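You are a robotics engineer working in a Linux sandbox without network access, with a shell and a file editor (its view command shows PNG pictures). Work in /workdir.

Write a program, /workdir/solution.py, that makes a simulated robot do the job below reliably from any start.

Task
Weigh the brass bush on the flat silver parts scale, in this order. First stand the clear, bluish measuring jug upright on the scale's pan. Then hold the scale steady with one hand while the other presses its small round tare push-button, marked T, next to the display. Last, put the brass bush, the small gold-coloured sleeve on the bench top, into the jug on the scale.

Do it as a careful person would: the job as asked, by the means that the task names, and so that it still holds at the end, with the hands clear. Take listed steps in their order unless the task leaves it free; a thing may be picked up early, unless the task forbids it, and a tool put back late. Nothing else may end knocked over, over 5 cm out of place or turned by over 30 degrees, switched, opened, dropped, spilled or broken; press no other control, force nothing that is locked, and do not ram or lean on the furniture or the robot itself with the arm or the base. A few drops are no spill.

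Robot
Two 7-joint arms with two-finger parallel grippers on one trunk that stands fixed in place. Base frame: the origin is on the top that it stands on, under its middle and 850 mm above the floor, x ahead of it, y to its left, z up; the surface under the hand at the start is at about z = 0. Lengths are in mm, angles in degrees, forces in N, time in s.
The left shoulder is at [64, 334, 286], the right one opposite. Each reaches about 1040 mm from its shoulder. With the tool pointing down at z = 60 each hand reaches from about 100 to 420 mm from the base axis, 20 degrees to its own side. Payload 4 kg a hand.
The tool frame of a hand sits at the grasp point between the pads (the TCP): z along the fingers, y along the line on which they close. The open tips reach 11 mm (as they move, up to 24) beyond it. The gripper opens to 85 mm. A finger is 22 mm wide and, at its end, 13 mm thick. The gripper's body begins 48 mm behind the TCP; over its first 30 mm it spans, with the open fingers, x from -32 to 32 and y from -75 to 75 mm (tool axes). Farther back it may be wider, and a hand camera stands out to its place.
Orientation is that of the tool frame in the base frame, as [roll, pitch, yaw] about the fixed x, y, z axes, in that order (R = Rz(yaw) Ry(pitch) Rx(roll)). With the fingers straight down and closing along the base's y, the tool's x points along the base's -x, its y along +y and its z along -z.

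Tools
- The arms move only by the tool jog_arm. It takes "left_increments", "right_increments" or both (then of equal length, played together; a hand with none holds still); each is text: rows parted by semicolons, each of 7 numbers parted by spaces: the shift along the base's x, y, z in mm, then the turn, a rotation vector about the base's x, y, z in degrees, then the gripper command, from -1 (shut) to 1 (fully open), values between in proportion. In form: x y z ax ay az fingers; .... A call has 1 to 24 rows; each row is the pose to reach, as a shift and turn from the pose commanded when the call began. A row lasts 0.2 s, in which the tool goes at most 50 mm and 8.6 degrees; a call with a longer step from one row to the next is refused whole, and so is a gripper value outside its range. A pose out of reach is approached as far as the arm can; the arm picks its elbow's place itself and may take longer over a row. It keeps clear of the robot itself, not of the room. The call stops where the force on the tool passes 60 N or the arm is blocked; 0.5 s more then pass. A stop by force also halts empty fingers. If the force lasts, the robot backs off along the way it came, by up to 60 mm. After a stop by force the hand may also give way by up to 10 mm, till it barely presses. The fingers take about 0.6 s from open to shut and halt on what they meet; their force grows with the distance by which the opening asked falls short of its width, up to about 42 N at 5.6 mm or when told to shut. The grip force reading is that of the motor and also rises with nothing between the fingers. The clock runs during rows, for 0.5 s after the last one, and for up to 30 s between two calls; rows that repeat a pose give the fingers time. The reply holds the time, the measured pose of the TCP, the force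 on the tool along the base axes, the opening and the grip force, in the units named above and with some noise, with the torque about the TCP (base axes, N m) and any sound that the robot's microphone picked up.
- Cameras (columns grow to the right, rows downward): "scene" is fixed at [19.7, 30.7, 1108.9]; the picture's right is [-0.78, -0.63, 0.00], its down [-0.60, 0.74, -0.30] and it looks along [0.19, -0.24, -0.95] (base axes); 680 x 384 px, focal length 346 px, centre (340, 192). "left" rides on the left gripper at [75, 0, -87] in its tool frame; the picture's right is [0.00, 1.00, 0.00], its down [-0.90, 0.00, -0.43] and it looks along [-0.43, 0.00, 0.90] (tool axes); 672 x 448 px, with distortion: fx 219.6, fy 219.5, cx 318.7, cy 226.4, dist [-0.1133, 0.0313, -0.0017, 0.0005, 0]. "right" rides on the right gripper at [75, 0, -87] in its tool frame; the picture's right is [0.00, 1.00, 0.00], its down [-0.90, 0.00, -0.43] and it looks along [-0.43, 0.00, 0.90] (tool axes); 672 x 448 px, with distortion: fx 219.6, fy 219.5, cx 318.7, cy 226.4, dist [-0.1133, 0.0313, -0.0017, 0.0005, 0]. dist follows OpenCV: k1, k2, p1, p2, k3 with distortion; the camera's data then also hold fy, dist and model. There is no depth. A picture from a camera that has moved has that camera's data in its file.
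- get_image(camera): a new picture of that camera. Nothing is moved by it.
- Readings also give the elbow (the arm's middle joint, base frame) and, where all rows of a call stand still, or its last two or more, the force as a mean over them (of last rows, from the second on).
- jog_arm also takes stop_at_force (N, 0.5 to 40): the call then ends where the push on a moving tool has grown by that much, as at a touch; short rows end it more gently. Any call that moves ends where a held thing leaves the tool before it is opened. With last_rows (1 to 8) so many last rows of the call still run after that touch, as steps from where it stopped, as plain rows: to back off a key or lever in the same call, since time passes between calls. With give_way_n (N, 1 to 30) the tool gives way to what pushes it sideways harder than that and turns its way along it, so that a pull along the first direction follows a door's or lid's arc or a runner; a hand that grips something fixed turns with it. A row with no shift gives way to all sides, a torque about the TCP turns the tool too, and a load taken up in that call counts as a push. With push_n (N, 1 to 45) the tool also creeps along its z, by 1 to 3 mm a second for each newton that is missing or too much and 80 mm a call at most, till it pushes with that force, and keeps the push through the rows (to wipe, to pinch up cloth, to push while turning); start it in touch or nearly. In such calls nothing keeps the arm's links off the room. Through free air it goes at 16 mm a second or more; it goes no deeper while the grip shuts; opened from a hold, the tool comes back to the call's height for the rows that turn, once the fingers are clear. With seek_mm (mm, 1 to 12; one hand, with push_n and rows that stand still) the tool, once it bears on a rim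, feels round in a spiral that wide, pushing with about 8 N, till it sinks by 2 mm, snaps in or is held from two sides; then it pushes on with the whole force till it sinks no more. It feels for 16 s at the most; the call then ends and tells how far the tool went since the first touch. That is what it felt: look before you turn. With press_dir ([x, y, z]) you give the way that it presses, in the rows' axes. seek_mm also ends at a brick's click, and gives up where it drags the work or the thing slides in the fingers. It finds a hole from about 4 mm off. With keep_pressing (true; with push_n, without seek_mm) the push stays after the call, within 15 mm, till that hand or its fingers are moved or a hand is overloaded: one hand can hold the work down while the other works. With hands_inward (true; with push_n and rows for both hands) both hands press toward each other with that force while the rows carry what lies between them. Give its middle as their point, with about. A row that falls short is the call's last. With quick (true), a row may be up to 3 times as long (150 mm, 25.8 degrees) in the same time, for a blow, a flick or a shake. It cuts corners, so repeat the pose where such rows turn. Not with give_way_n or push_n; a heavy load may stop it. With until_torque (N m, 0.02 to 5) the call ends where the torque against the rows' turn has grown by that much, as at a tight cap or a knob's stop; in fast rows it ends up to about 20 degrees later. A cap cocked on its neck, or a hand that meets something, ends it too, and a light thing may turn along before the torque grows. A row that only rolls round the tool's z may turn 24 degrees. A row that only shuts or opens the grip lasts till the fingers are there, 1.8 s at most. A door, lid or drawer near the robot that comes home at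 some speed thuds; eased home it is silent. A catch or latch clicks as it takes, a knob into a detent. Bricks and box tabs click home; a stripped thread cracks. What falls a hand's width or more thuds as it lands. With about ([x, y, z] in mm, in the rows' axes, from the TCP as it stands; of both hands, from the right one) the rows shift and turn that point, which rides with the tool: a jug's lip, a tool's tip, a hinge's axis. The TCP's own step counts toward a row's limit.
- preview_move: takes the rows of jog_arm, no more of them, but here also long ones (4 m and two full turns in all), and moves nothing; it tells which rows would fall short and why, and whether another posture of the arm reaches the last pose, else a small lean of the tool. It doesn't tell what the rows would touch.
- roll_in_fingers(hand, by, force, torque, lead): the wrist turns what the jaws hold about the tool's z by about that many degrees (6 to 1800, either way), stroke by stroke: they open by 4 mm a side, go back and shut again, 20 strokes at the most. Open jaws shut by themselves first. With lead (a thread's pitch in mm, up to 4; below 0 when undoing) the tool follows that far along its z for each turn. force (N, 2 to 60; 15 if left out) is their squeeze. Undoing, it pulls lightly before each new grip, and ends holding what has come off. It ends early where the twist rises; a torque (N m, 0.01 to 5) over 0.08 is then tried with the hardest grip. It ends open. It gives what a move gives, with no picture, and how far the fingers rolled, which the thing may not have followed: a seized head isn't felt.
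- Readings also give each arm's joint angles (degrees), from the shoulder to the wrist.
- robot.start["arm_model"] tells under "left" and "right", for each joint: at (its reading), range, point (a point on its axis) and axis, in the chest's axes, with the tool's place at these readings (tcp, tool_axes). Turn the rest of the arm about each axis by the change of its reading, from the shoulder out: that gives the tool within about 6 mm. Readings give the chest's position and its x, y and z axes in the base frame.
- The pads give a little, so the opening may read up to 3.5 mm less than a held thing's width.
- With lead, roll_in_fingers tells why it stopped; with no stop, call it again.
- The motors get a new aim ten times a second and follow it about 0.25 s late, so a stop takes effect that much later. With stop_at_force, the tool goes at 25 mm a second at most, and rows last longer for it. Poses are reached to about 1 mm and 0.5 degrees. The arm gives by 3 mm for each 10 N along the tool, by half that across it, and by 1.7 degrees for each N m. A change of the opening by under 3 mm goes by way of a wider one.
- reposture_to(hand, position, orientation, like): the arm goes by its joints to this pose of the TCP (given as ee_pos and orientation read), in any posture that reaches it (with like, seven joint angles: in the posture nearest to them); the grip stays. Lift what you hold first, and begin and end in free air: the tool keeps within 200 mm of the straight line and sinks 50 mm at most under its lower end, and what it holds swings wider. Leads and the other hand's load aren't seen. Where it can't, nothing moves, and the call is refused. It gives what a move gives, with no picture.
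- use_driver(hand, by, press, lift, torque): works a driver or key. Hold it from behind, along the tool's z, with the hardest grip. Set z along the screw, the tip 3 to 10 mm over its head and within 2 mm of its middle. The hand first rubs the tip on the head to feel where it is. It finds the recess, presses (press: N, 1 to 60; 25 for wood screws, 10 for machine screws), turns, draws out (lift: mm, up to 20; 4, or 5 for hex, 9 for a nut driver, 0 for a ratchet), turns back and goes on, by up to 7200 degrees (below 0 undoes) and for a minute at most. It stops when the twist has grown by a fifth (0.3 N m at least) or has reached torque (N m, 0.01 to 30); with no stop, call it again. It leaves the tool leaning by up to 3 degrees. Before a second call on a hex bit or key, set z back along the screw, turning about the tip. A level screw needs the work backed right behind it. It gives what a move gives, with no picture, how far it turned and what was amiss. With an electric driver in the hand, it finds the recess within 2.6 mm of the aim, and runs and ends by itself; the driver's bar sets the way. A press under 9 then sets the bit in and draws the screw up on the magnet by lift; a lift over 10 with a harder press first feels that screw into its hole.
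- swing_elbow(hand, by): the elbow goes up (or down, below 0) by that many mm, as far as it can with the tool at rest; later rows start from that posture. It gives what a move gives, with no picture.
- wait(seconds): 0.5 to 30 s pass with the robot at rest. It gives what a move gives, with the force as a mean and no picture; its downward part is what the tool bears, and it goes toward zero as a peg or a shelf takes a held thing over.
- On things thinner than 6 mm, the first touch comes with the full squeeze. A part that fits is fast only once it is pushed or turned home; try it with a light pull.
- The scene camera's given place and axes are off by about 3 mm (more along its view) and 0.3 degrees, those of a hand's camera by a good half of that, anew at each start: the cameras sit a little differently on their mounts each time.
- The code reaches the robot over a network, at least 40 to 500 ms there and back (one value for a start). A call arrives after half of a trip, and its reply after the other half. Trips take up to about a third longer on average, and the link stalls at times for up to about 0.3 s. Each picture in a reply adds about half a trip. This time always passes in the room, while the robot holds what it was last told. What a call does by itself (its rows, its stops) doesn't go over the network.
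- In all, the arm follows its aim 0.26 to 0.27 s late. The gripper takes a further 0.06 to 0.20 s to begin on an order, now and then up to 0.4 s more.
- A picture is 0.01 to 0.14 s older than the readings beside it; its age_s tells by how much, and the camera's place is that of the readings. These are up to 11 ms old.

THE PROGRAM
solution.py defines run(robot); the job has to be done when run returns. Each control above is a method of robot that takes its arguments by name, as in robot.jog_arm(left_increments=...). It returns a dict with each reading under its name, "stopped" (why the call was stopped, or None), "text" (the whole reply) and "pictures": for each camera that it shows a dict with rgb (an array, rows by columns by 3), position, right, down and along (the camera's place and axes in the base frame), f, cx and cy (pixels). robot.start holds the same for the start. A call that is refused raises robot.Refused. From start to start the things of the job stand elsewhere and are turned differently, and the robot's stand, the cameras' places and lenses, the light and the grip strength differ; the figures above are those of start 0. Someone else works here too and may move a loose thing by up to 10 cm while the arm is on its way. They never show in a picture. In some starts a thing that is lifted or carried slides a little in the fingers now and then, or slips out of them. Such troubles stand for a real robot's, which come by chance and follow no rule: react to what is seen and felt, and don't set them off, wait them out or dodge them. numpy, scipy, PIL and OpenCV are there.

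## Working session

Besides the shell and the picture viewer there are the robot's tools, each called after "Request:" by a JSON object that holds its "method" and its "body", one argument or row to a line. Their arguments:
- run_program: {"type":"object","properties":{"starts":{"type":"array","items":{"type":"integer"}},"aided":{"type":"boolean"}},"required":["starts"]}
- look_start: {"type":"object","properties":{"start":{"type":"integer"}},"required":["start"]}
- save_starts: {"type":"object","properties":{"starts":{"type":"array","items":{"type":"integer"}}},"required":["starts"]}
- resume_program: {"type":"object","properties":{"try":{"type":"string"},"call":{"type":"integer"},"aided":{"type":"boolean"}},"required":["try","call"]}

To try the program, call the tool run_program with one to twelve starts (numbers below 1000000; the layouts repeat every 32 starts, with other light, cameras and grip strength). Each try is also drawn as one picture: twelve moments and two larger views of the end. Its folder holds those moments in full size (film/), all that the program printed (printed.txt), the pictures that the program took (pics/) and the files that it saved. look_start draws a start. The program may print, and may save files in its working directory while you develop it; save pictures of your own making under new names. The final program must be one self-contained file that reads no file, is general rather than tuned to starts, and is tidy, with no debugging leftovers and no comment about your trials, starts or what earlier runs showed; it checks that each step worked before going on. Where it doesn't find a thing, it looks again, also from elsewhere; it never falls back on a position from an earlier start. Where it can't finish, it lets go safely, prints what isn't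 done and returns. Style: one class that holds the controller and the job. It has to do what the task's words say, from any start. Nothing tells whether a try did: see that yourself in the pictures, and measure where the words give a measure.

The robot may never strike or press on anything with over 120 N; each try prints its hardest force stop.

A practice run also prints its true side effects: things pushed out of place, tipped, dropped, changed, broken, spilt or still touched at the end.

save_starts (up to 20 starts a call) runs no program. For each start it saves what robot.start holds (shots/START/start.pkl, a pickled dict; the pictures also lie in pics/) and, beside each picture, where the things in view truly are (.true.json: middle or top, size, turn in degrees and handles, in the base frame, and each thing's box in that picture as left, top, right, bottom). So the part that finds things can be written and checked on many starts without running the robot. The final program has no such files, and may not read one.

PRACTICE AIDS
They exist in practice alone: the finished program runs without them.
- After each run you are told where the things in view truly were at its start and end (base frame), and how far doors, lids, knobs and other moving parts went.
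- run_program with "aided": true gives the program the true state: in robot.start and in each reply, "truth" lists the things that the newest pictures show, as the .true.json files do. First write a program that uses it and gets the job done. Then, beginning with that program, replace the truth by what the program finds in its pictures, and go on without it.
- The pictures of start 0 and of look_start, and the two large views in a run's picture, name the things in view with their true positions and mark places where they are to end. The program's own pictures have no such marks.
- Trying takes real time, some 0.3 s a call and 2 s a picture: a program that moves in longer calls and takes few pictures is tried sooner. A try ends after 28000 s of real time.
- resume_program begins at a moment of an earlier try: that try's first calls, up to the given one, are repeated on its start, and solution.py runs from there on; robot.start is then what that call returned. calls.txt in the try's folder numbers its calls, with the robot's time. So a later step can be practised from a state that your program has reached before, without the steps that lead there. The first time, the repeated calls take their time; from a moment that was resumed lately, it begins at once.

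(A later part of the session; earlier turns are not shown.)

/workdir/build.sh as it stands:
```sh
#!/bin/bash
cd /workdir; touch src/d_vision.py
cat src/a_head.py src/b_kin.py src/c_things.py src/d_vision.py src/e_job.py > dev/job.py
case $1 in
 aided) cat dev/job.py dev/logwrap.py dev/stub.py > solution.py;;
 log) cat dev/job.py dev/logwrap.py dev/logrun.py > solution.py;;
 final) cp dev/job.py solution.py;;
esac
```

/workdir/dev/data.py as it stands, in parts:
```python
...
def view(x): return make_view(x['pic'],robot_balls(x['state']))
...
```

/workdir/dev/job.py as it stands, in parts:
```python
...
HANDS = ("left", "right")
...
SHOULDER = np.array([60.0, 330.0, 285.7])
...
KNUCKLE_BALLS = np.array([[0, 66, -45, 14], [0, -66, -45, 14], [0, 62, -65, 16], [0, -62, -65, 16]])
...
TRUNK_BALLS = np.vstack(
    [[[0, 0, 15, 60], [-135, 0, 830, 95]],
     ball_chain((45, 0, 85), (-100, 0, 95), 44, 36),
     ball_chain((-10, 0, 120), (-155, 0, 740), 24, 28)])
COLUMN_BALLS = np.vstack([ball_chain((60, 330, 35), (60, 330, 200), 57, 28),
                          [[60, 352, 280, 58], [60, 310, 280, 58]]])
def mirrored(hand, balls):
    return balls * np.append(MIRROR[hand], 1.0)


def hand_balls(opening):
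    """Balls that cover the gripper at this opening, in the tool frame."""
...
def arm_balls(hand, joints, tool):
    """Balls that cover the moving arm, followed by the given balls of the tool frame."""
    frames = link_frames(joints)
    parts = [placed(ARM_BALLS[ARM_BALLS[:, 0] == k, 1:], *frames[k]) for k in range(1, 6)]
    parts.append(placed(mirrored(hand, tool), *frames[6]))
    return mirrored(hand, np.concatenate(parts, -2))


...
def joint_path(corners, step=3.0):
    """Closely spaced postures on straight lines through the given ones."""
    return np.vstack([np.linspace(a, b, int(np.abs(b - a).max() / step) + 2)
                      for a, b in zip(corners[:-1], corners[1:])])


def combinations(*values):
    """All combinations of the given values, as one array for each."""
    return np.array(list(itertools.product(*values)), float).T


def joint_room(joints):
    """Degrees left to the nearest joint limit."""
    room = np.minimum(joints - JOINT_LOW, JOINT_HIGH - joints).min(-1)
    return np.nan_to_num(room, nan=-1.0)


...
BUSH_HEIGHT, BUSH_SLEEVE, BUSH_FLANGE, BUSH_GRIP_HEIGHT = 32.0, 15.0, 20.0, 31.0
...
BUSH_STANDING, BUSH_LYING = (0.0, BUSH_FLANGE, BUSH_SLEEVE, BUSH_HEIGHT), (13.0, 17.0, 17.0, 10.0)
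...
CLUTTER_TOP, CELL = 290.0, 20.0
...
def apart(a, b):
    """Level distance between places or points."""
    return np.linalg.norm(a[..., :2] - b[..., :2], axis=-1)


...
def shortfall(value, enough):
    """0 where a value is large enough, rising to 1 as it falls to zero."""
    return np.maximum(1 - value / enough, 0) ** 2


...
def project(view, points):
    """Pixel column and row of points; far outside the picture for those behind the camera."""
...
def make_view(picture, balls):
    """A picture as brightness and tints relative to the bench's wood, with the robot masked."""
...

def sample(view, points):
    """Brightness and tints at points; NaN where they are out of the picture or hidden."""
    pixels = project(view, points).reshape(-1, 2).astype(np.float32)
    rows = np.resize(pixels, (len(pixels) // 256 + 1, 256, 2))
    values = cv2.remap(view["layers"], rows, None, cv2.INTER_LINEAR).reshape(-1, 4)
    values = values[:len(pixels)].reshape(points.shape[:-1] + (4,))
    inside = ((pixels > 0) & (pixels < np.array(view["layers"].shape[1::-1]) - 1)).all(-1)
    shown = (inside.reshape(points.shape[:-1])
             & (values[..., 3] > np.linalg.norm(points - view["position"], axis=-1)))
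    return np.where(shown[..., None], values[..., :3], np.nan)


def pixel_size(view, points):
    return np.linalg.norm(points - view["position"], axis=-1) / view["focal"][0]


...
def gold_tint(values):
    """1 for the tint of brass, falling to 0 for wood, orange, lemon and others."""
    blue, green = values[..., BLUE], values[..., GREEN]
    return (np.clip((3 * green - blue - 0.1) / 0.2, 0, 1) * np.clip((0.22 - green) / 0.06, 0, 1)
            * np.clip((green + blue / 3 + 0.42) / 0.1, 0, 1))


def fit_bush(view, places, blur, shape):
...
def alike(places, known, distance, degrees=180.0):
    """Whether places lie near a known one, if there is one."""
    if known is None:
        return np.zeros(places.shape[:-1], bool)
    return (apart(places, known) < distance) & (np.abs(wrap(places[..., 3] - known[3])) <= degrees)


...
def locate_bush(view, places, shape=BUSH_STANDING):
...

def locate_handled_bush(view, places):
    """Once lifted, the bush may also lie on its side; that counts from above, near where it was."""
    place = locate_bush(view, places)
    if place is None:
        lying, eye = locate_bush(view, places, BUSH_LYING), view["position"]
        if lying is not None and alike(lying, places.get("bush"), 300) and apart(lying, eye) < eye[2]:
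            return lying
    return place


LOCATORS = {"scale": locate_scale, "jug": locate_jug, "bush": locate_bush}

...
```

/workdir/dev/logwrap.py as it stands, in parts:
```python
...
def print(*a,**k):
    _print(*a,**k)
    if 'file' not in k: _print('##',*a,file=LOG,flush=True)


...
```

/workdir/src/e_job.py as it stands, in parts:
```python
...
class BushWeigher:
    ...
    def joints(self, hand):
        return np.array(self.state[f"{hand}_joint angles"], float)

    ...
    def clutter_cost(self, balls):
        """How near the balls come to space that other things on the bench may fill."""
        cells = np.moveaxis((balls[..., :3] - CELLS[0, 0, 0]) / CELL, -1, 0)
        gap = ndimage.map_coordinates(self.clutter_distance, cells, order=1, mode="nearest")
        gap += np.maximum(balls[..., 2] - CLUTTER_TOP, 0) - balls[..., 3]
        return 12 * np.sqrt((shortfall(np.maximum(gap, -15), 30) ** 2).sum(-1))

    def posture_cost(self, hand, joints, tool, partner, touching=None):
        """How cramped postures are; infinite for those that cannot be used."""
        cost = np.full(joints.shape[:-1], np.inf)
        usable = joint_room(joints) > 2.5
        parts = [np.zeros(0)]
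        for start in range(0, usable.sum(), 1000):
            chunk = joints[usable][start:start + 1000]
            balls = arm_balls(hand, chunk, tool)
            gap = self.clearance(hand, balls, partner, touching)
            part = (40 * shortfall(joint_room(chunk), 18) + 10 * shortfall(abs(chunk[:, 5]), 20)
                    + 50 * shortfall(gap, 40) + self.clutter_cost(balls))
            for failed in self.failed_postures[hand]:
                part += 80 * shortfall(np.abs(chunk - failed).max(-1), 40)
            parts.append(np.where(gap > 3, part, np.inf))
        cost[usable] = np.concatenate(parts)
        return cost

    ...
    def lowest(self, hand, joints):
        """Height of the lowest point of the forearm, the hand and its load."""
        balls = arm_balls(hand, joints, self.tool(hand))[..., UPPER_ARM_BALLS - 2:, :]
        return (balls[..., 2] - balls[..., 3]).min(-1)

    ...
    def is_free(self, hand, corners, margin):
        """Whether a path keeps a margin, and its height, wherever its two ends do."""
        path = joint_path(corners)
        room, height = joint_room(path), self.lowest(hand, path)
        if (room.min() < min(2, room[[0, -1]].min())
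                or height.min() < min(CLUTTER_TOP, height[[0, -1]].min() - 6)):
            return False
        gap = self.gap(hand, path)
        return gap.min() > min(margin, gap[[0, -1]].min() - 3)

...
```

```bash
cd /workdir && ls runs | tail -12 && ls runs/054*/ && ls runs/054*/pics | wc -l && ls dev && cat dev/logwrap.py dev/logrun.py dev/bushonly.py dev/lg.sh
```

```text
048_start3078
048_start3079
048_start3080
048_start3081
048_start3082
049_start3082
050_start3082
051_start3082
052_start3082
053_start3082
054_start3082
055_start3082
calls.txt
clutter.npz
film
film.png
log.txt
pics
printed.txt
shots.pkl
solution.py
106
a.png
b.png
bushonly.py
clut.py
col.py
data.py
disp.py
disp2.py
e1.log
e1.pkl
e2.log
e2.pkl
ev.py
ev2.py
ev2_bush.pkl
ev2_jug.pkl
ev2_scale.pkl
ev3.py
ev_bush.pkl
ev_jug.pkl
ev_scale.pkl
exp2.py
exp3.py
exp4.py
exp5.py
exp6.py
exp7.py
exp_base.py
fake.py
fake2.py
fake3.py
fake4.py
final_a.py
final_b.py
final_c.py
frames.pkl
inject.py
inject2.py
inject3.py
jl.py
job.py
jugonly.py
k.py
lg.sh
lib.py
logrun.py
logwrap.py
o1
o2
o4.txt
probe.py
probe2.py
rep.py
rep2.py
rep3.py
sheet0.png
sheet1.png
sheet2.png
sheet3.png
short.py
slips.py
stub.py
summ.py
t1.py
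t10.py
t11.py
t12.py
t13.py
t14.py
t15.py
t16.py
t2.py
t3.py
t4.py
t5.py
t6.py
t7.py
t8.py
t9.py
trunk.py
trunk2.py
vl.py


LOG=open('log.txt','w')
def log(*a): print(*a,file=LOG,flush=True)
_print=print
def print(*a,**k):
    _print(*a,**k)
    if 'file' not in k: _print('##',*a,file=LOG,flush=True)


class LogRobot:
    """Dev only: logs every call, keeps the truth."""
    def __init__(s,robot):
        s.r=robot; s.start=robot.start; s.Refused=robot.Refused; s.T={}; s.n=0; s.shots=[]; s.upd(robot.start,'start'); s.state=robot.start
    def upd(s,r,tag):
        t=r.get('truth'); s.seen=set()
        if t:
            for x in (t['things'] if isinstance(t,dict) else t):
                n=x['name']; s.seen.add(n)
                if n in('measuring jug','parts scale','brass bush') and n in s.T and (np.abs(np.subtract(x['centre'],s.T[n]['centre'])).max()>2 or x['tilt']!=s.T[n]['tilt']): log('      truth',n,x['centre'],x['yaw'],x['tilt'])
                if n in('measuring jug','parts scale','brass bush') and n in s.T and np.abs(np.subtract(x['centre'],s.T[n]['centre']))[:2].max()>12 and x['centre'][2]==s.T[n]['centre'][2] and x['foot_top_z'][0]<20: print(s.n,'MOVED',n,s.T[n]['centre'],x['centre'],x['yaw']-s.T[n]['yaw'])
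                s.T[n]=x
    def __getattr__(s,name):
        f=getattr(s.r,name)
        def call(**kw):
            import time
            s.n+=1; t0=time.process_time()
            try: r=f(**kw)
            except s.Refused as e:
                log(s.n,name,'REFUSED',str(e)[:300],kw); raise
            h=kw.get('hand') or ('left' if 'left_increments' in kw else 'right' if 'right_increments' in kw else None)
            extra={k:v for k,v in r.items() if not k.startswith(('left_','right_','chest','stopped')) and k not in('text','t','truth','pictures','taken') and 'allow a turn' not in k}
            I=lambda v:'['+' '.join('%d'%round(a) for a in v)+']'
            if name=='get_image': log(s.n,'pic',kw['camera'])
            elif h:
                dq=' dq=%d'%np.abs(np.subtract(kw['like'],r[h+'_joint angles'])).max() if 'like' in kw else ''
                log(s.n,'t%.0f'%r['t'],name[:3],h[0],I(r[h+'_ee_pos']),'q',I(r[h+'_joint angles'])+dq,'F',I(r[h+'_contact_force']),'w',r[h+'_gripper_width'],('STOP '+r['stopped'][:90] if 'as much as was asked' not in r['stopped'] else 'touch') if r['stopped'] else '',extra or '')
            else: log(s.n,name,r['left_mean force'],r['right_mean force'],extra or '')
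            if name!='get_image' and name!='preview_move': s.state=r
            s.upd(r,name)
            if r.get('heard') and 'click' not in r['heard']: print(s.n,'heard',r['heard'])
            if name=='get_image':
                s.shots.append(dict(n=s.n,camera=kw['camera'],pic=r['pictures'][kw['camera']],state={k:v for k,v in s.state.items() if k.startswith(('left_','right_'))},truth={k:s.T[k] for k in ('measuring jug','jug','parts scale','brass bush') if k in s.T},seen=sorted(s.seen),tag=getattr(s,'tag',None) if 'tag' in s.__dict__ else None))
            return r
        return call
    def save(s):
        import pickle
        for x in s.shots:
            if 'rgb' in x['pic']: x['pic']=dict(x['pic']); x['pic']['png']=cv2.imencode('.png',x['pic'].pop('rgb'))[1]
        pickle.dump(s.shots,open('shots.pkl','wb'))


class Logged(BushWeigher):
    def spot(s,names,cameras):
        s.robot.tag='+'.join(names); r=super().spot(names,cameras)
        log('   spot',list(names),list(cameras),r,{n:s.places[n].round().astype(int).tolist() for n in names if n in s.places},'lost',sorted(s.lost)); return r
    def mind_jug(s,hand):
        n=len(s.robot.shots); b=s.places.get('jug')
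        try: super().mind_jug(hand)
        finally:
            for x in s.robot.shots[n:]: x['tag']='mind'; x['hand']=hand
            if b is not None: log('   MIND',len(s.robot.shots)-n,'pics, shift %.0f'%apart(b,s.places['jug']),'yaw %.0f'%wrap(b[3]-s.places['jug'][3]))
    def display_is_zero(s):
        s.robot.tag='display0'; return super().display_is_zero()
    def lookouts(s,points):
        for h in super().lookouts(points): print('lookout',h,s.robot.tag); yield h
    def hold_scale(s,hand,pose):
        y=within_thing(s.places['scale'],pose[:3])[1]
        if y>0: print('rear hold')
        super().hold_scale(hand,pose)

_rd=read_display
def read_display(view,scale):
    r=_rd(view,scale); log('   display',r); return r

def run(robot):
    r=LogRobot(robot); w=Logged(r)
    try:
        w.run(); r.tag='end'
        r.get_image(camera='scene')
    finally:
        r.save(); np.savez_compressed('clutter.npz',empty=w.empty,filled=w.filled)


class BushOnly(Logged):
    """Dev only: takes up after a slip of the bush."""
    def __init__(s,robot):
        super().__init__(robot); s.tared=True; s.locators['bush']=locate_handled_bush
        s.opening={h:0.0 for h in HANDS}
        s.places['bush']=np.append(s.pose('right')[:2],[0,0])
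Logged=BushOnly
#!/bin/bash
grep -v " pic \|MIND\|spot \['jug'\]" /workdir/runs/$1/log.txt | sed "s/'scale': [^]]*\], //; s/'jug': [^]]*\], //; s/spot \[[^]]*\]/spot/; s/{'[a-z]* hand out of reach, approached as far as the arm can'//; s/it found no way there; nothing moved//; s/\([0-9]\.[0-9]\)[0-9]*/\1/g" | cut -c1-175
```

```bash
cd /workdir && dev/lg.sh 054_start3082 | grep -n "truth\|spot\|##" | head -70; cat dev/rep3.py | head -40
```

```text
1:   spot ['scene', 'left', 'right'] False {'bush': [118, 300, 0, 0]} lost ['jug']
6:## lookout right scale+jug+bush
12:## Setback: a move was refused: .
13:   spot ['scene', 'left', 'right'] True {'bush': [115, 297, 0, 0]} lost []
16:   spot ['right'] True {'bush': [115, 296, 0, 0]} lost []
18:   spot ['right'] True {'bush': [114, 298, 0, 0]} lost []
20:   spot ['right'] True {'bush': [115, 298, 0, 0]} lost []
22:      truth brass bush [119.0, 297.0, 20.0] 169.0 90
24:      truth brass bush [134.0, 293.0, 20.0] 171.0 91
25:## 32 MOVED brass bush [119.0, 297.0, 20.0] [134.0, 293.0, 20.0] 2.0
27:      truth brass bush [126.0, 304.0, 18.0] -56.0 100
28:## Setback: the bush slipped out of the right hand.
30:   spot ['scene', 'left', 'right'] True {'bush': [110, 309, 0, 0]} lost []
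34:## Setback: a move was refused: .
35:   spot ['scene', 'left', 'right'] True {'bush': [110, 312, 0, 0]} lost []
41:## Setback: a move was refused: .
42:   spot ['scene', 'left', 'right'] True {'bush': [116, 311, 0, 0]} lost []
52:   spot ['right'] True {'bush': [114, 311, 0, 0]} lost []
54:   spot ['right'] True {'bush': [110, 311, 0, 0]} lost []
56:## Setback: the right hand fell short of its aim.
59:   spot ['scene', 'left', 'right'] True {'bush': [113, 311, 0, 0]} lost []
65:## Setback: a move was refused: .
66:   spot ['scene', 'left', 'right'] False {'bush': [113, 311, 0, 0]} lost []
69:## Setback: a move was refused: .
70:   spot ['scene', 'left', 'right'] False {'bush': [113, 311, 0, 0]} lost []
73:## Setback: a move was refused: .
74:   spot ['scene', 'left', 'right'] False {'bush': [113, 311, 0, 0]} lost []
77:## Setback: a move was refused: .
78:   spot ['scene', 'left', 'right'] False {'bush': [113, 311, 0, 0]} lost []
81:## Setback: a move was refused: .
82:   spot ['scene', 'left', 'right'] False {'bush': [113, 311, 0, 0]} lost []
85:## Setback: a move was refused: .
88:## Setback: a move was refused: .
91:## Setback: a move was refused: .
94:## Setback: a move was refused: .
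97:## Setback: a move was refused: .
100:## Setback: a move was refused: .
101:## Not done: putting the bush into the jug, clearing the hands.
import pickle,sys,numpy as np,collections
R=sum((pickle.load(open(f,'rb')) for f in sys.argv[1:]),[])
for n in ('scale','jug','bush'):
    r=[x for x in R if x['name']==n]; ok=[x for x in r if x['err']<25]
    print(n,len(r),'true',len(ok),'ratio>1.8:',sum(x['ratio']>1.8 for x in ok),'| false:',[(x['id'],round(x['err']),round(x['ratio'],1)) for x in r if x['err']>=25])
    S=collections.defaultdict(list)
    for x in ok:
        if x['tag']=='start': S[x['src']].append(x['ratio'])
    print('   starts seen',len(S),'only slanting:',[s for s in S if min(S[s])>1.8])
print(len({x['src'] for x in R}),'sources')
```

```bash
cd /workdir/dev && cat > lb1.py <<'E'
import pickle,sys,cv2,numpy as np
from job import *
tiles=[]
for run in ('052','053','054'):
    S=pickle.load(open(f'../runs/{run}_start3082/shots.pkl','rb'))
    for x in S:
        b=x['truth'].get('brass bush')
        if not b or b['centre'][2]>25 or 'bush' not in (x['tag'] or ''): continue
        p=dict(x['pic']); p['rgb']=cv2.imdecode(p['png'],1)
        st=x['state']; balls=[TRUNK_BALLS]
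        for hand in HANDS:
            tool=np.vstack([hand_balls(st[hand+'_gripper_width']),KNUCKLE_BALLS])
            balls+=[mirrored(hand,COLUMN_BALLS),arm_balls(hand,np.array(st[hand+'_joint angles']),tool)]
        v=make_view(p,np.vstack(balls)); c=np.array(b['centre'])
        pl=locate_handled_bush(v,{'bush':np.array([c[0],c[1],0,0])})
        if pl is None: continue
        u=project(v,c); 
        im=p['rgb'].copy(); m=v['layers'][...,3]<9e3
        s=max(int(70/pixel_size(v,c)),12)
        M=np.float32([[120/s,0,120-u[0]*120/s],[0,120/s,120-u[1]*120/s]])
        t=cv2.warpAffine(im,M,(240,240)); mm=cv2.warpAffine(m.astype(np.uint8),M,(240,240))
        cs,_=cv2.findContours(mm,cv2.RETR_LIST,cv2.CHAIN_APPROX_NONE); cv2.drawContours(t,cs,-1,(255,0,0),1)
        q=M@np.append(project(v,np.append(pl[:2],c[2])),1); cv2.circle(t,(int(q[0]),int(q[1])),3,(0,0,255),-1); cv2.circle(t,(120,120),2,(0,255,0),-1)
        cv2.putText(t,f"{run} {x['n']} {x['camera']} e{np.linalg.norm(pl[:2]-c[:2]):.0f}",(2,12),0,0.45,(255,255,255))
        print(run,x['n'],x['camera'],c,b['tilt'],pl.round(),round(apart(c,SHOULDER)))
        tiles.append(t[...,::-1])
tiles=tiles[::max(1,len(tiles)//24)][:24]
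while len(tiles)%6: tiles.append(0*tiles[0])
cv2.imwrite('a.png',np.vstack([np.hstack(tiles[i:i+6]) for i in range(0,len(tiles),6)]))
E
export OMP_NUM_THREADS=1 OPENBLAS_NUM_THREADS=1; cd .. && ./build.sh none && cd dev && python3 lb1.py | tail -60
```

```text
052 3 right [122. 299.  18.] 100 [118. 300.   0.   0.] 69
052 18 right [122. 299.  18.] 100 [114. 296.   0.   0.] 69
052 24 right [122. 299.  18.] 100 [113. 297.   0.   0.] 69
052 35 right [122. 299.  18.] 100 [115. 298.   0.   0.] 69
052 43 right [122. 299.  18.] 100 [112. 301.   0.   0.] 69
052 53 right [122. 299.  18.] 100 [115. 297.   0.   0.] 69
052 59 right [122. 299.  18.] 100 [116. 297.   0.   0.] 69
052 61 right [122. 299.  18.] 100 [116. 297.   0.   0.] 69
052 63 right [122. 299.  18.] 100 [117. 298.   0.   0.] 69
052 68 scene [117. 232.  16.] 0 [120. 226.   0.   0.] 113
052 79 right [117. 232.  16.] 0 [118. 230.   0.   0.] 113
052 81 right [117. 232.  16.] 0 [117. 231.   0.   0.] 113
052 86 right [117. 232.  16.] 0 [117. 231.   0.   0.] 113
052 94 right [117. 232.  16.] 0 [117. 231.   0.   0.] 113
052 96 right [117. 232.  16.] 0 [118. 231.   0.   0.] 113
052 98 right [117. 232.  16.] 0 [117. 232.   0.   0.] 113
052 103 scene [118. 228.  16.] 0 [112. 229.   0.   0.] 117
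052 105 right [118. 228.  16.] 0 [118. 227.   0.   0.] 117
052 115 right [118. 228.  16.] 0 [119. 227.   0.   0.] 117
052 117 right [118. 228.  16.] 0 [119. 227.   0.   0.] 117
052 122 right [118. 228.  16.] 0 [119. 227.   0.   0.] 117
052 133 right [118. 228.  16.] 0 [118. 227.   0.   0.] 117
052 135 right [118. 228.  16.] 0 [119. 227.   0.   0.] 117
052 140 right [118. 228.  16.] 0 [119. 227.   0.   0.] 117
052 151 right [118. 228.  16.] 0 [116. 228.   0.   0.] 117
052 153 right [118. 228.  16.] 0 [117. 227.   0.   0.] 117
052 158 right [118. 228.  16.] 0 [117. 228.   0.   0.] 117
052 169 right [118. 228.  16.] 0 [118. 227.   0.   0.] 117
052 171 right [118. 228.  16.] 0 [118. 227.   0.   0.] 117
052 176 right [118. 228.  16.] 0 [119. 227.   0.   0.] 117
052 185 right [118. 228.  16.] 0 [118. 227.   0.   0.] 117
052 187 right [118. 228.  16.] 0 [118. 227.   0.   0.] 117
052 192 right [118. 228.  16.] 0 [118. 227.   0.   0.] 117
052 201 right [118. 228.  16.] 0 [119. 227.   0.   0.] 117
052 203 right [118. 228.  16.] 0 [119. 227.   0.   0.] 117
052 208 right [118. 228.  16.] 0 [119. 227.   0.   0.] 117
052 217 right [118. 228.  16.] 0 [117. 228.   0.   0.] 117
052 219 right [118. 228.  16.] 0 [117. 228.   0.   0.] 117
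052 224 right [118. 228.  16.] 0 [117. 228.   0.   0.] 117
052 232 right [118. 228.  16.] 0 [119. 227.   0.   0.] 117
052 234 right [118. 228.  16.] 0 [118. 227.   0.   0.] 117
052 236 right [118. 228.  16.] 0 [118. 228.   0.   0.] 117Traceback (most recent call last):
  File "/workdir/dev/lb1.py", line 5, in <module>
    S=pickle.load(open(f'../runs/{run}_start3082/shots.pkl','rb'))
                  ~~~~^^^^^^^^^^^^^^^^^^^^^^^^^^^^^^^^^^^^^^^^^^^
FileNotFoundError: [Errno 2] No such file or directory: '../runs/053_start3082/shots.pkl'
```

```bash
cd /workdir/dev && export OMP_NUM_THREADS=1 OPENBLAS_NUM_THREADS=1; sed -i "s/('052','053','054')/('052','054')/; s/if not b or b\['centre'\]\[2\]>25/if not b or b['tilt']<45 or b['centre'][2]>25/" lb1.py && python3 lb1.py | tail -30
```

```text
052 3 right [122. 299.  18.] 100 [118. 300.   0.   0.] 69
052 18 right [122. 299.  18.] 100 [114. 296.   0.   0.] 69
052 24 right [122. 299.  18.] 100 [113. 297.   0.   0.] 69
052 35 right [122. 299.  18.] 100 [115. 298.   0.   0.] 69
052 43 right [122. 299.  18.] 100 [112. 301.   0.   0.] 69
052 53 right [122. 299.  18.] 100 [115. 297.   0.   0.] 69
052 59 right [122. 299.  18.] 100 [116. 297.   0.   0.] 69
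052 61 right [122. 299.  18.] 100 [116. 297.   0.   0.] 69
052 63 right [122. 299.  18.] 100 [117. 298.   0.   0.] 69
054 3 right [122. 299.  18.] 100 [118. 300.   0.   0.] 69
054 20 right [122. 299.  18.] 100 [115. 297.   0.   0.] 69
054 26 right [122. 299.  18.] 100 [115. 296.   0.   0.] 69
054 28 right [122. 299.  18.] 100 [114. 298.   0.   0.] 69
054 30 right [122. 299.  18.] 100 [115. 298.   0.   0.] 69
054 37 right [126. 304.  18.] 100 [110. 309.   0.   0.] 71
054 43 right [126. 304.  18.] 100 [110. 312.   0.   0.] 71
054 54 right [126. 304.  18.] 100 [116. 311.   0.   0.] 71
054 67 right [126. 304.  18.] 100 [114. 311.   0.   0.] 71
054 69 right [126. 304.  18.] 100 [110. 311.   0.   0.] 71
054 75 right [126. 304.  18.] 100 [113. 311.   0.   0.] 71
```

View /workdir/dev/a.png

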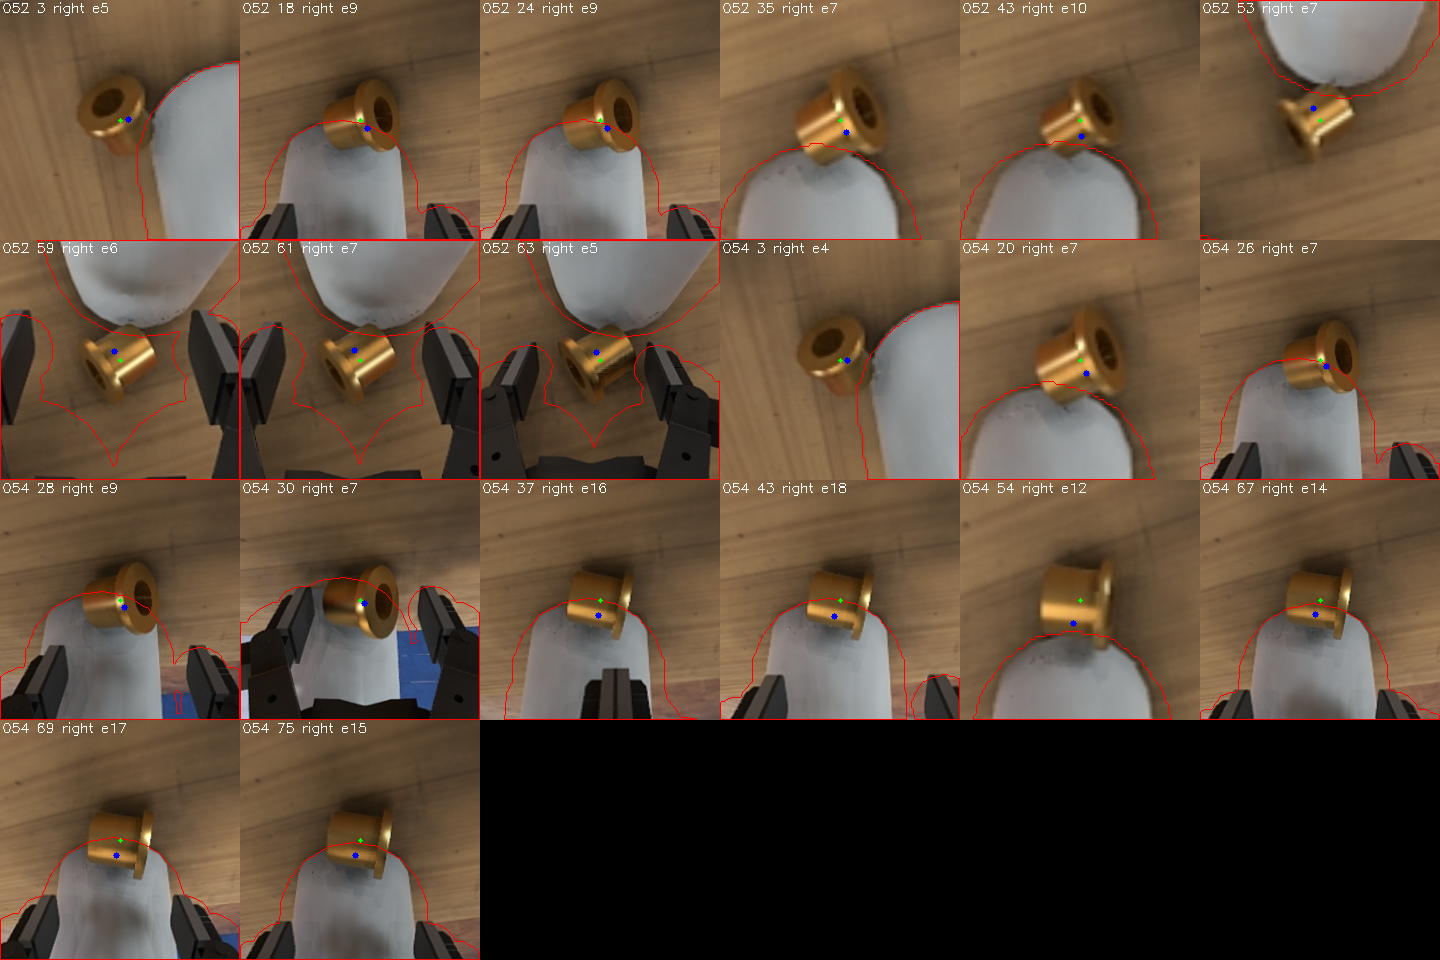

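```bash
cd /workdir/dev && export OMP_NUM_THREADS=1 OPENBLAS_NUM_THREADS=1; cat > lb2.py <<'E'
import pickle,sys,cv2,numpy as np
from job import *
tiles=[];res={}
for run in ('052','054'):
    S=pickle.load(open(f'../runs/{run}_start3082/shots.pkl','rb'))
    for x in S:
        b=x['truth'].get('brass bush')
        if not b or b['tilt']<45 or b['centre'][2]>25 or 'bush' not in (x['tag'] or '') or x['camera']!='right': continue
        p=dict(x['pic']); p['rgb']=cv2.imdecode(p['png'],1)
        st=x['state']; c=np.array(b['centre']); out=[]
        for mode,cb in (('now',COLUMN_BALLS),('-10',COLUMN_BALLS-[0,0,0,10]),('upper',COLUMN_BALLS[COLUMN_BALLS[:,2]>80]),('none',COLUMN_BALLS[-2:])):
            balls=[TRUNK_BALLS]
            for hand in HANDS:
                tool=np.vstack([hand_balls(st[hand+'_gripper_width']),KNUCKLE_BALLS])
                balls+=[mirrored(hand,cb),arm_balls(hand,np.array(st[hand+'_joint angles']),tool)]
            v=make_view(p,np.vstack(balls))
            pl=locate_handled_bush(v,{'bush':np.array([c[0],c[1],0,0])})
            out.append('   -   ' if pl is None else '%3.0f(%3.0f)'%(apart(pl,c),apart(pl,SHOULDER)-apart(c,SHOULDER)))
        g=np.stack(np.meshgrid(np.arange(-36,37,2.),np.arange(-36,37,2.),[0.]),-1).reshape(-1,3)+c
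        w=np.nan_to_num(gold_tint(sample(v,g)))
        cen=(w@g)/max(w.sum(),1e-6)
        print(run,x['n'],*out,'centroid %.0f(%.0f)'%(apart(cen,c),apart(cen,SHOULDER)-apart(c,SHOULDER)),round(w.sum()*4))
        u=project(v,c); s=max(int(70/pixel_size(v,c)),12)
        M=np.float32([[120/s,0,120-u[0]*120/s],[0,120/s,120-u[1]*120/s]])
        t=cv2.warpAffine(p['rgb'],M,(240,240)); gt=cv2.warpAffine((255*gold_tint(v['layers'])).astype(np.uint8),M,(240,240))
        if w.sum()>20: tiles+=[t[...,::-1],np.dstack([gt]*3)]
tiles=tiles[-24:]
while len(tiles)%6: tiles.append(0*tiles[0])
cv2.imwrite('a.png',np.vstack([np.hstack(tiles[i:i+6]) for i in range(0,len(tiles),6)]))
E
python3 lb2.py
```

```text
052 3   5( -4)   3( -2)   3( -3)   3( -3) centroid 5(3) 1730
052 18   9( -6)  14(-11)   8( -5)   8( -5) centroid 3(-1) 2003
052 24   9( -7)  10( -7)   7( -5)   7( -5) centroid 3(-1) 2050
052 35   7( -5)   7( -6)   2( -2)   2( -2) centroid 2(1) 1447
052 43  10( -9)  10( -9)   3( -1)   3( -1) centroid 2(1) 1398
052 53   7( -5)   7( -5)   5( -4)   5( -4) centroid 3(1) 1349
052 59   6( -4)   5( -4)   5( -4)   5( -4) centroid 2(0) 1162
052 61   7( -5)   2( -0)   5( -4)   5( -4) centroid 2(0) 1178
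052 63   5( -4)   1( -0)   1( -0)   1( -0) centroid 1(-0) 1255
054 3   4( -4)   3( -3)   3( -3)   3( -3) centroid 5(3) 1695
054 20   7( -5)   6( -5)   2( -1)   2( -1) centroid 2(1) 1434
054 26   7( -5)   9( -7)   7( -5)   7( -5) centroid 4(-2) 1995
054 28   9( -7)   9( -7)   9( -6)   9( -6) centroid 4(-3) 2379
054 30   7( -6)  20(-16)  12( -9)  12( -9) centroid 4(-4) 2985
054 37  16(-16)  18(-18)  11(-11)  11(-11) centroid 2(-2) 1765
054 43  18(-18)  18(-18)  10(-10)  10(-10) centroid 2(-2) 1752
054 54  12(-12)  10( -9)   4( -4)   4( -4) centroid 1(0) 1275
054 67  14(-13)  16(-15)  15(-15)  15(-15) centroid 2(-1) 1602
054 69  17(-17)  17(-17)  17(-17)  17(-17) centroid 3(-3) 1858
054 75  15(-14)  16(-16)  16(-16)  16(-16) centroid 1(-1) 1662
054 83    -       -       -       -    centroid 329(264) 0
054 88    -       -       -       -    centroid 329(264) 0
054 93    -       -       -       -    centroid 329(264) 0
054 98    -       -       -       -    centroid 329(264) 0
054 103    -       -       -       -    centroid 329(264) 0
```

View /workdir/dev/a.png

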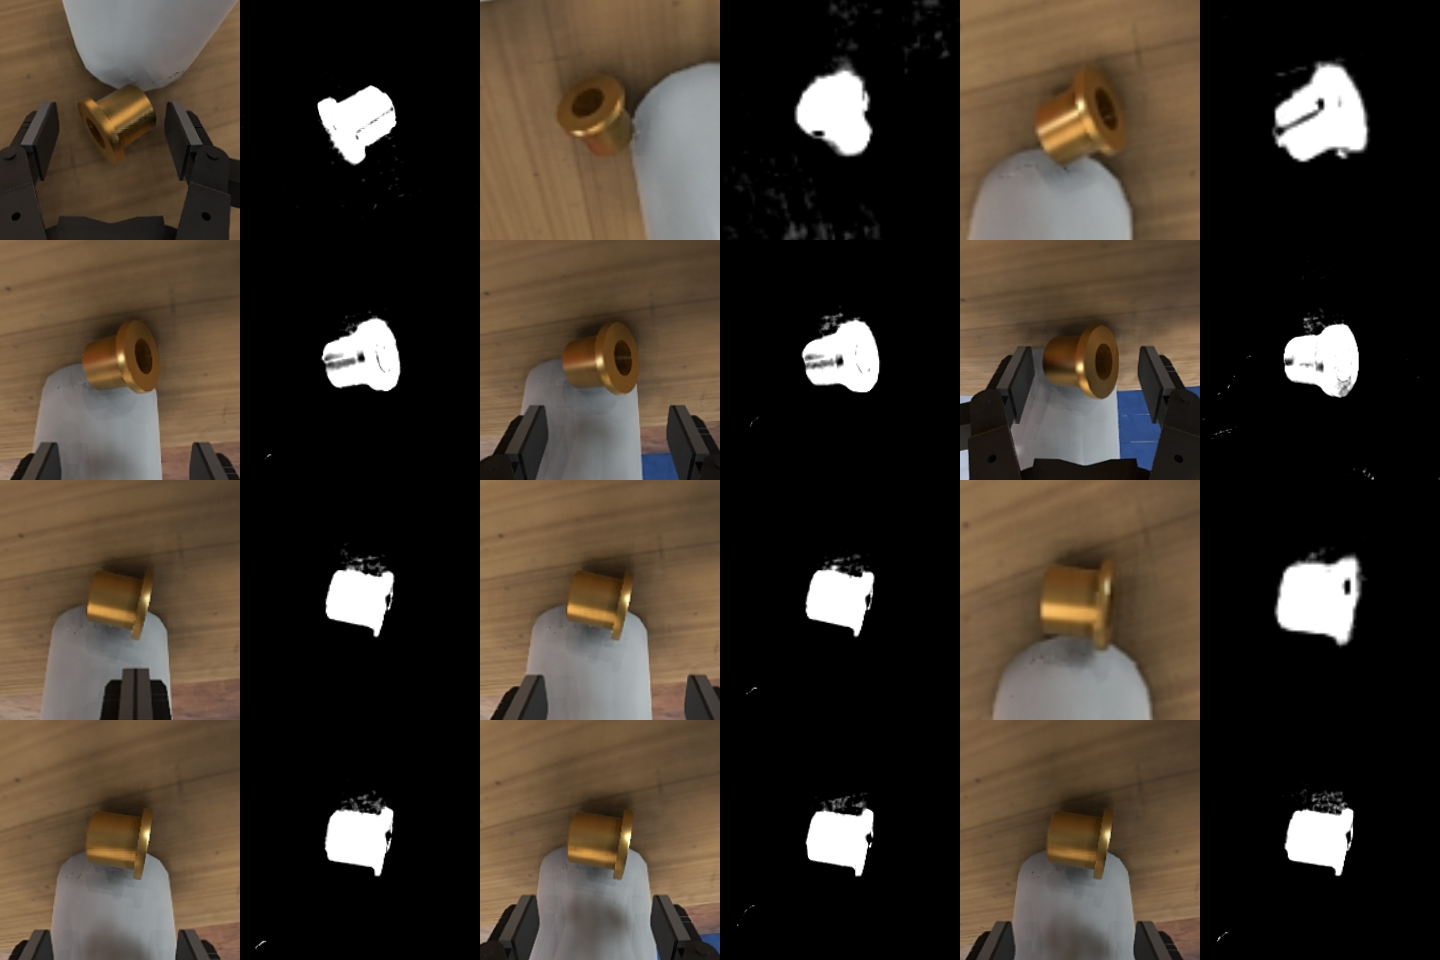

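```bash
cd /workdir && cp -r src src_v6pre && python3 - <<'E'
import re
p='src/d_vision.py'; s=open(p).read()
s=s.replace('''def sample(view, points):
    """Brightness and tints at points; NaN where they are out of the picture or hidden."""
''','''def sample(view, points, masked=True):
    """Brightness and tints at points; NaN where they are out of the picture or behind the mask."""
''')
s=s.replace('''    shown = (inside.reshape(points.shape[:-1])
             & (values[..., 3] > np.linalg.norm(points - view["position"], axis=-1)))
''','''    shown = inside.reshape(points.shape[:-1])
    if masked:
        shown &= values[..., 3] > np.linalg.norm(points - view["position"], axis=-1)
''')
old=s[s.index('def locate_handled_bush'):s.index('LOCATORS = ')]
new='''def centred_on_gold(view, place):
    """The place moved to the middle of the gold patch around it, if that is as large as the bush."""
    x, y = combinations(range(-36, 37, 2), range(-36, 37, 2))
    for _ in range(2):
        points = place[:3] + np.c_[x, y, BUSH_HEIGHT / 2 + 0 * x]
        gold = gold_tint(sample(view, points, masked=False)) > 0.7
        if 4 * gold.sum() > 2 * BUSH_SLEEVE * BUSH_HEIGHT:
            place = place + [x[gold].mean(), y[gold].mean(), 0, 0]
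    return place


def locate_handled_bush(view, places):
    """Once lifted, the bush may also lie on its side; that counts from above, near where it was."""
    place, eye = locate_bush(view, places), view["position"]
    if place is None:
        place = locate_bush(view, places, BUSH_LYING)
        if place is None or not alike(place, places.get("bush"), 300) or apart(place, eye) > eye[2]:
            return None
    centred = centred_on_gold(view, place)
    return centred if apart(centred, place) > 4 else place


'''
s=s.replace(old,new); open(p,'w').write(s)

p='src/e_job.py'; s=open(p).read()
s=s.replace('''    def posture_cost(self, hand''','''    def from_mishaps(self, hand, joints):
        """Degrees from postures to each one in which something has gone wrong."""
        failed = np.reshape(self.failed_postures[hand], (-1, 7))
        return np.abs(joints[:, None] - failed).max(-1)

    def posture_cost(self, hand''')
s=s.replace('''                    + 50 * shortfall(gap, 40) + self.clutter_cost(balls))
            for failed in self.failed_postures[hand]:
                part += 80 * shortfall(np.abs(chunk - failed).max(-1), 40)
''','''                    + 50 * shortfall(gap, 40) + self.clutter_cost(balls)
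                    + 80 * shortfall(self.from_mishaps(hand, chunk), 40).sum(-1))
''')
s=s.replace('''        """Whether a path keeps a margin, and its height, wherever its two ends do."""
        path = joint_path(corners)
        room, height = joint_room(path), self.lowest(hand, path)
        if (room.min() < min(2, room[[0, -1]].min())
                or height.min() < min(CLUTTER_TOP, height[[0, -1]].min() - 6)):
            return False
''','''        """Whether a path keeps a margin, its height and clear of mishaps, wherever its ends do."""
        path = joint_path(corners)
        room, height = joint_room(path), self.lowest(hand, path)
        near_mishap = self.from_mishaps(hand, path) < 12
        if (room.min() < min(2, room[[0, -1]].min())
                or height.min() < min(CLUTTER_TOP, height[[0, -1]].min() - 6)
                or (near_mishap & ~near_mishap[0] & ~near_mishap[-1]).any()):
            return False
''')
open(p,'w').write(s)
E
./build.sh none; awk 'length>102' dev/job.py; cd dev; export OMP_NUM_THREADS=1 OPENBLAS_NUM_THREADS=1
cat > lb3.py <<'E'
import pickle,sys,cv2,numpy as np,glob
import job,final_c
from job import *
for f in sorted(sum((glob.glob(f'../runs/{a}*/shots.pkl') for a in sys.argv[1:]),[])):
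    S=pickle.load(open(f,'rb')); out=[]
    for x in S:
        b=x['truth'].get('brass bush')
        if not b or b['centre'][2]>45 or 'bush' not in (x['tag'] or '') or 'brass bush' not in x['seen']: continue
        p=dict(x['pic']); p['rgb']=cv2.imdecode(p['png'],1)
        st=x['state']; c=np.array(b['centre']); balls=[TRUNK_BALLS]
        for hand in HANDS:
            tool=np.vstack([hand_balls(st[hand+'_gripper_width']),KNUCKLE_BALLS])
            balls+=[mirrored(hand,COLUMN_BALLS),arm_balls(hand,np.array(st[hand+'_joint angles']),tool)]
        v=make_view(p,np.vstack(balls)); P={'bush':np.array([c[0],c[1],0,0])}
        sc=x['truth'].get('parts scale')
        if sc: P['scale']=np.array([*sc['centre'][:2],0,sc['yaw']])
        a,n=(m.locate_handled_bush(v,P) for m in (final_c,job))
        if a is None: continue
        out.append('%s%s%.0f>%.0f'%(x['camera'][0],'L' if b['tilt']>45 else 'U',apart(a,c),apart(n,c)))
    print(f.split('/')[2],*out)
E
python3 lb3.py 052 054
```

```text
052_start3082 rL5>4 rL9>9 rL9>9 rL7>2 rL10>2 rL7>3 rL6>2 rL7>3 rL5>5 sU7>5 rU2>2 rU1>1 rU1>1 rU1>1 rU1>1 rU0>0 sU6>6 rU1>1 rU1>1 rU2>2 rU2>2 rU1>1 rU2>2 rU1>1 rU2>2 rU1>1 rU1>1 rU1>1 rU1>1 rU1>1 rU1>1 rU1>1 rU1>1 rU1>1 rU2>2 rU1>1 rU1>1 rU1>1 rU1>1 rU1>1 rU1>1 rU1>1 sU5>5 rU2>2
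054_start3082 rL4>4 rL7>1 rL7>7 rL9>9 rL7>14 rL16>5 rL18>5 rL12>1 rL14>4 rL17>7 rL15>5
```

```bash
cd /workdir && python3 - <<'E'
p='src/d_vision.py'; s=open(p).read()
old=s[s.index('def centred_on_gold'):s.index('def locate_handled_bush')]
new='''def centred_on_gold(view, place):
    """The place moved to the middle of the gold patch around it, if that is as large as the bush."""
    x, y = combinations(range(-40, 41, 2), range(-40, 41, 2))
    for _ in range(2):
        points = place[:3] + np.c_[x, y, BUSH_LYING[0] + BUSH_LYING[3] / 2 + 0 * x]
        gold = gold_tint(sample(view, points, masked=False)) > 0.7
        if 4 * gold.sum() > 2 * BUSH_SLEEVE * BUSH_HEIGHT:
            pixels = gold / pixel_size(view, points) ** 3
            place = place + [np.average(x, weights=pixels), np.average(y, weights=pixels), 0, 0]
    return place


'''
s=s.replace(old,new); open(p,'w').write(s)
E
./build.sh none; awk 'length>102' dev/job.py; cd dev; export OMP_NUM_THREADS=1 OPENBLAS_NUM_THREADS=1; python3 lb3.py 052 054
```

```text
052_start3082 rL5>6 rL9>4 rL9>3 rL7>2 rL10>2 rL7>3 rL6>2 rL7>2 rL5>1 sU7>5 rU2>2 rU1>1 rU1>1 rU1>1 rU1>5 rU0>12 sU6>6 rU1>1 rU1>1 rU2>2 rU2>2 rU1>1 rU2>5 rU1>1 rU2>2 rU1>1 rU1>1 rU1>1 rU1>6 rU1>1 rU1>1 rU1>1 rU1>1 rU1>1 rU2>2 rU1>1 rU1>1 rU1>1 rU1>1 rU1>1 rU1>1 rU1>5 sU5>5 rU2>2
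054_start3082 rL4>6 rL7>2 rL7>4 rL9>3 rL7>7 rL16>1 rL18>1 rL12>1 rL14>1 rL17>1 rL15>1
```

```bash
cd /workdir/dev; export OMP_NUM_THREADS=1 OPENBLAS_NUM_THREADS=1; sed "s/out.append('%s%s%.0f>%.0f'%(x\['camera'\]\[0\],'L' if b\['tilt'\]>45 else 'U',apart(a,c),apart(n,c)))/out.append('%s%s%.0f>%.0f(%s %.2f,%d)'%(x['camera'][0],'L' if b['tilt']>45 else 'U',apart(a,c),apart(n,c),'ly' if locate_bush(v,P) is None else 'st',fit_bush(v,a[None],4,BUSH_STANDING)[0],np.degrees(np.arctan2(apart(a,v['position']),v['position'][2]))))/" lb3.py > lb4.py; python3 lb4.py 052 054
```

```text
052_start3082 rL5>6(st 0.73,33) rL9>4(st 0.76,47) rL9>3(st 0.77,47) rL7>2(st 0.78,26) rL10>2(st 0.79,23) rL7>3(st 0.81,9) rL6>2(st 0.76,8) rL7>2(st 0.71,9) rL5>1(st 0.76,11) sU7>5(st 0.90,11) rU2>2(st 0.97,31) rU1>1(st 0.96,33) rU1>1(st 0.96,30) rU1>1(st 0.94,37) rU1>5(st 0.92,42) rU0>12(st 0.92,54) sU6>6(ly 0.29,11) rU1>1(st 0.93,38) rU1>1(st 0.97,30) rU2>2(st 0.95,33) rU2>2(st 0.96,30) rU1>1(st 0.95,37) rU2>5(st 0.92,42) rU1>1(st 0.93,37) rU2>2(st 0.95,1) rU1>1(st 0.96,1) rU1>1(st 0.96,0) rU1>1(st 0.94,37) rU1>6(st 0.91,42) rU1>1(st 0.93,37) rU1>1(st 0.97,30) rU1>1(st 0.95,33) rU1>1(st 0.96,30) rU1>1(st 0.96,30) rU2>2(st 0.95,33) rU1>1(st 0.96,30) rU1>1(st 0.94,8) rU1>1(st 0.95,9) rU1>1(st 0.93,7) rU1>1(st 0.96,29) rU1>1(st 0.94,34) rU1>5(st 0.91,42) sU5>5(st 0.60,20) rU2>2(st 0.98,12)
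054_start3082 rL4>6(st 0.72,33) rL7>2(st 0.78,26) rL7>4(st 0.80,47) rL9>3(st 0.67,53) rL7>7(st 0.61,65) rL16>1(st 0.71,51) rL18>1(st 0.72,52) rL12>1(st 0.88,25) rL14>1(st 0.78,46) rL17>1(st 0.66,53) rL15>1(st 0.71,48)
```

```bash
cd /workdir && python3 - <<'E'
p='src/d_vision.py'; s=open(p).read()
s=s.replace('''    centred = centred_on_gold(view, place)
    return centred if apart(centred, place) > 4 else place
''','''    upright = fit_bush(view, place[None], 4, BUSH_STANDING)[0] > 0.9
    return place if upright else centred_on_gold(view, place)
''')
open(p,'w').write(s)
E
./build.sh none; awk 'length>102' dev/job.py; cd dev; export OMP_NUM_THREADS=1 OPENBLAS_NUM_THREADS=1; python3 lb3.py 052 054; (time python3 fake2.py v 0 > o1 2>&1) 2>&1 | grep real & (python3 fake2.py v 2 > o2 2>&1); wait; tail -8 o1 | cut -c1-200; tail -8 o2 | cut -c1-200
```

```text
052_start3082 rL5>6 rL9>4 rL9>3 rL7>2 rL10>2 rL7>3 rL6>2 rL7>2 rL5>1 sU7>7 rU2>2 rU1>1 rU1>1 rU1>1 rU1>1 rU0>0 sU6>6 rU1>1 rU1>1 rU2>2 rU2>2 rU1>1 rU2>2 rU1>1 rU2>2 rU1>1 rU1>1 rU1>1 rU1>1 rU1>1 rU1>1 rU1>1 rU1>1 rU1>1 rU2>2 rU1>1 rU1>1 rU1>1 rU1>1 rU1>1 rU1>1 rU1>1 sU5>5 rU2>2
054_start3082 rL4>6 rL7>2 rL7>4 rL9>3 rL7>7 rL16>1 rL18>1 rL12>1 rL14>1 rL17>1 rL15>1
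real	6m29.759s
Still running in the background as job /tmp/bash_jobs.1000/f2f3d9a11d52 (pid 2071).
```

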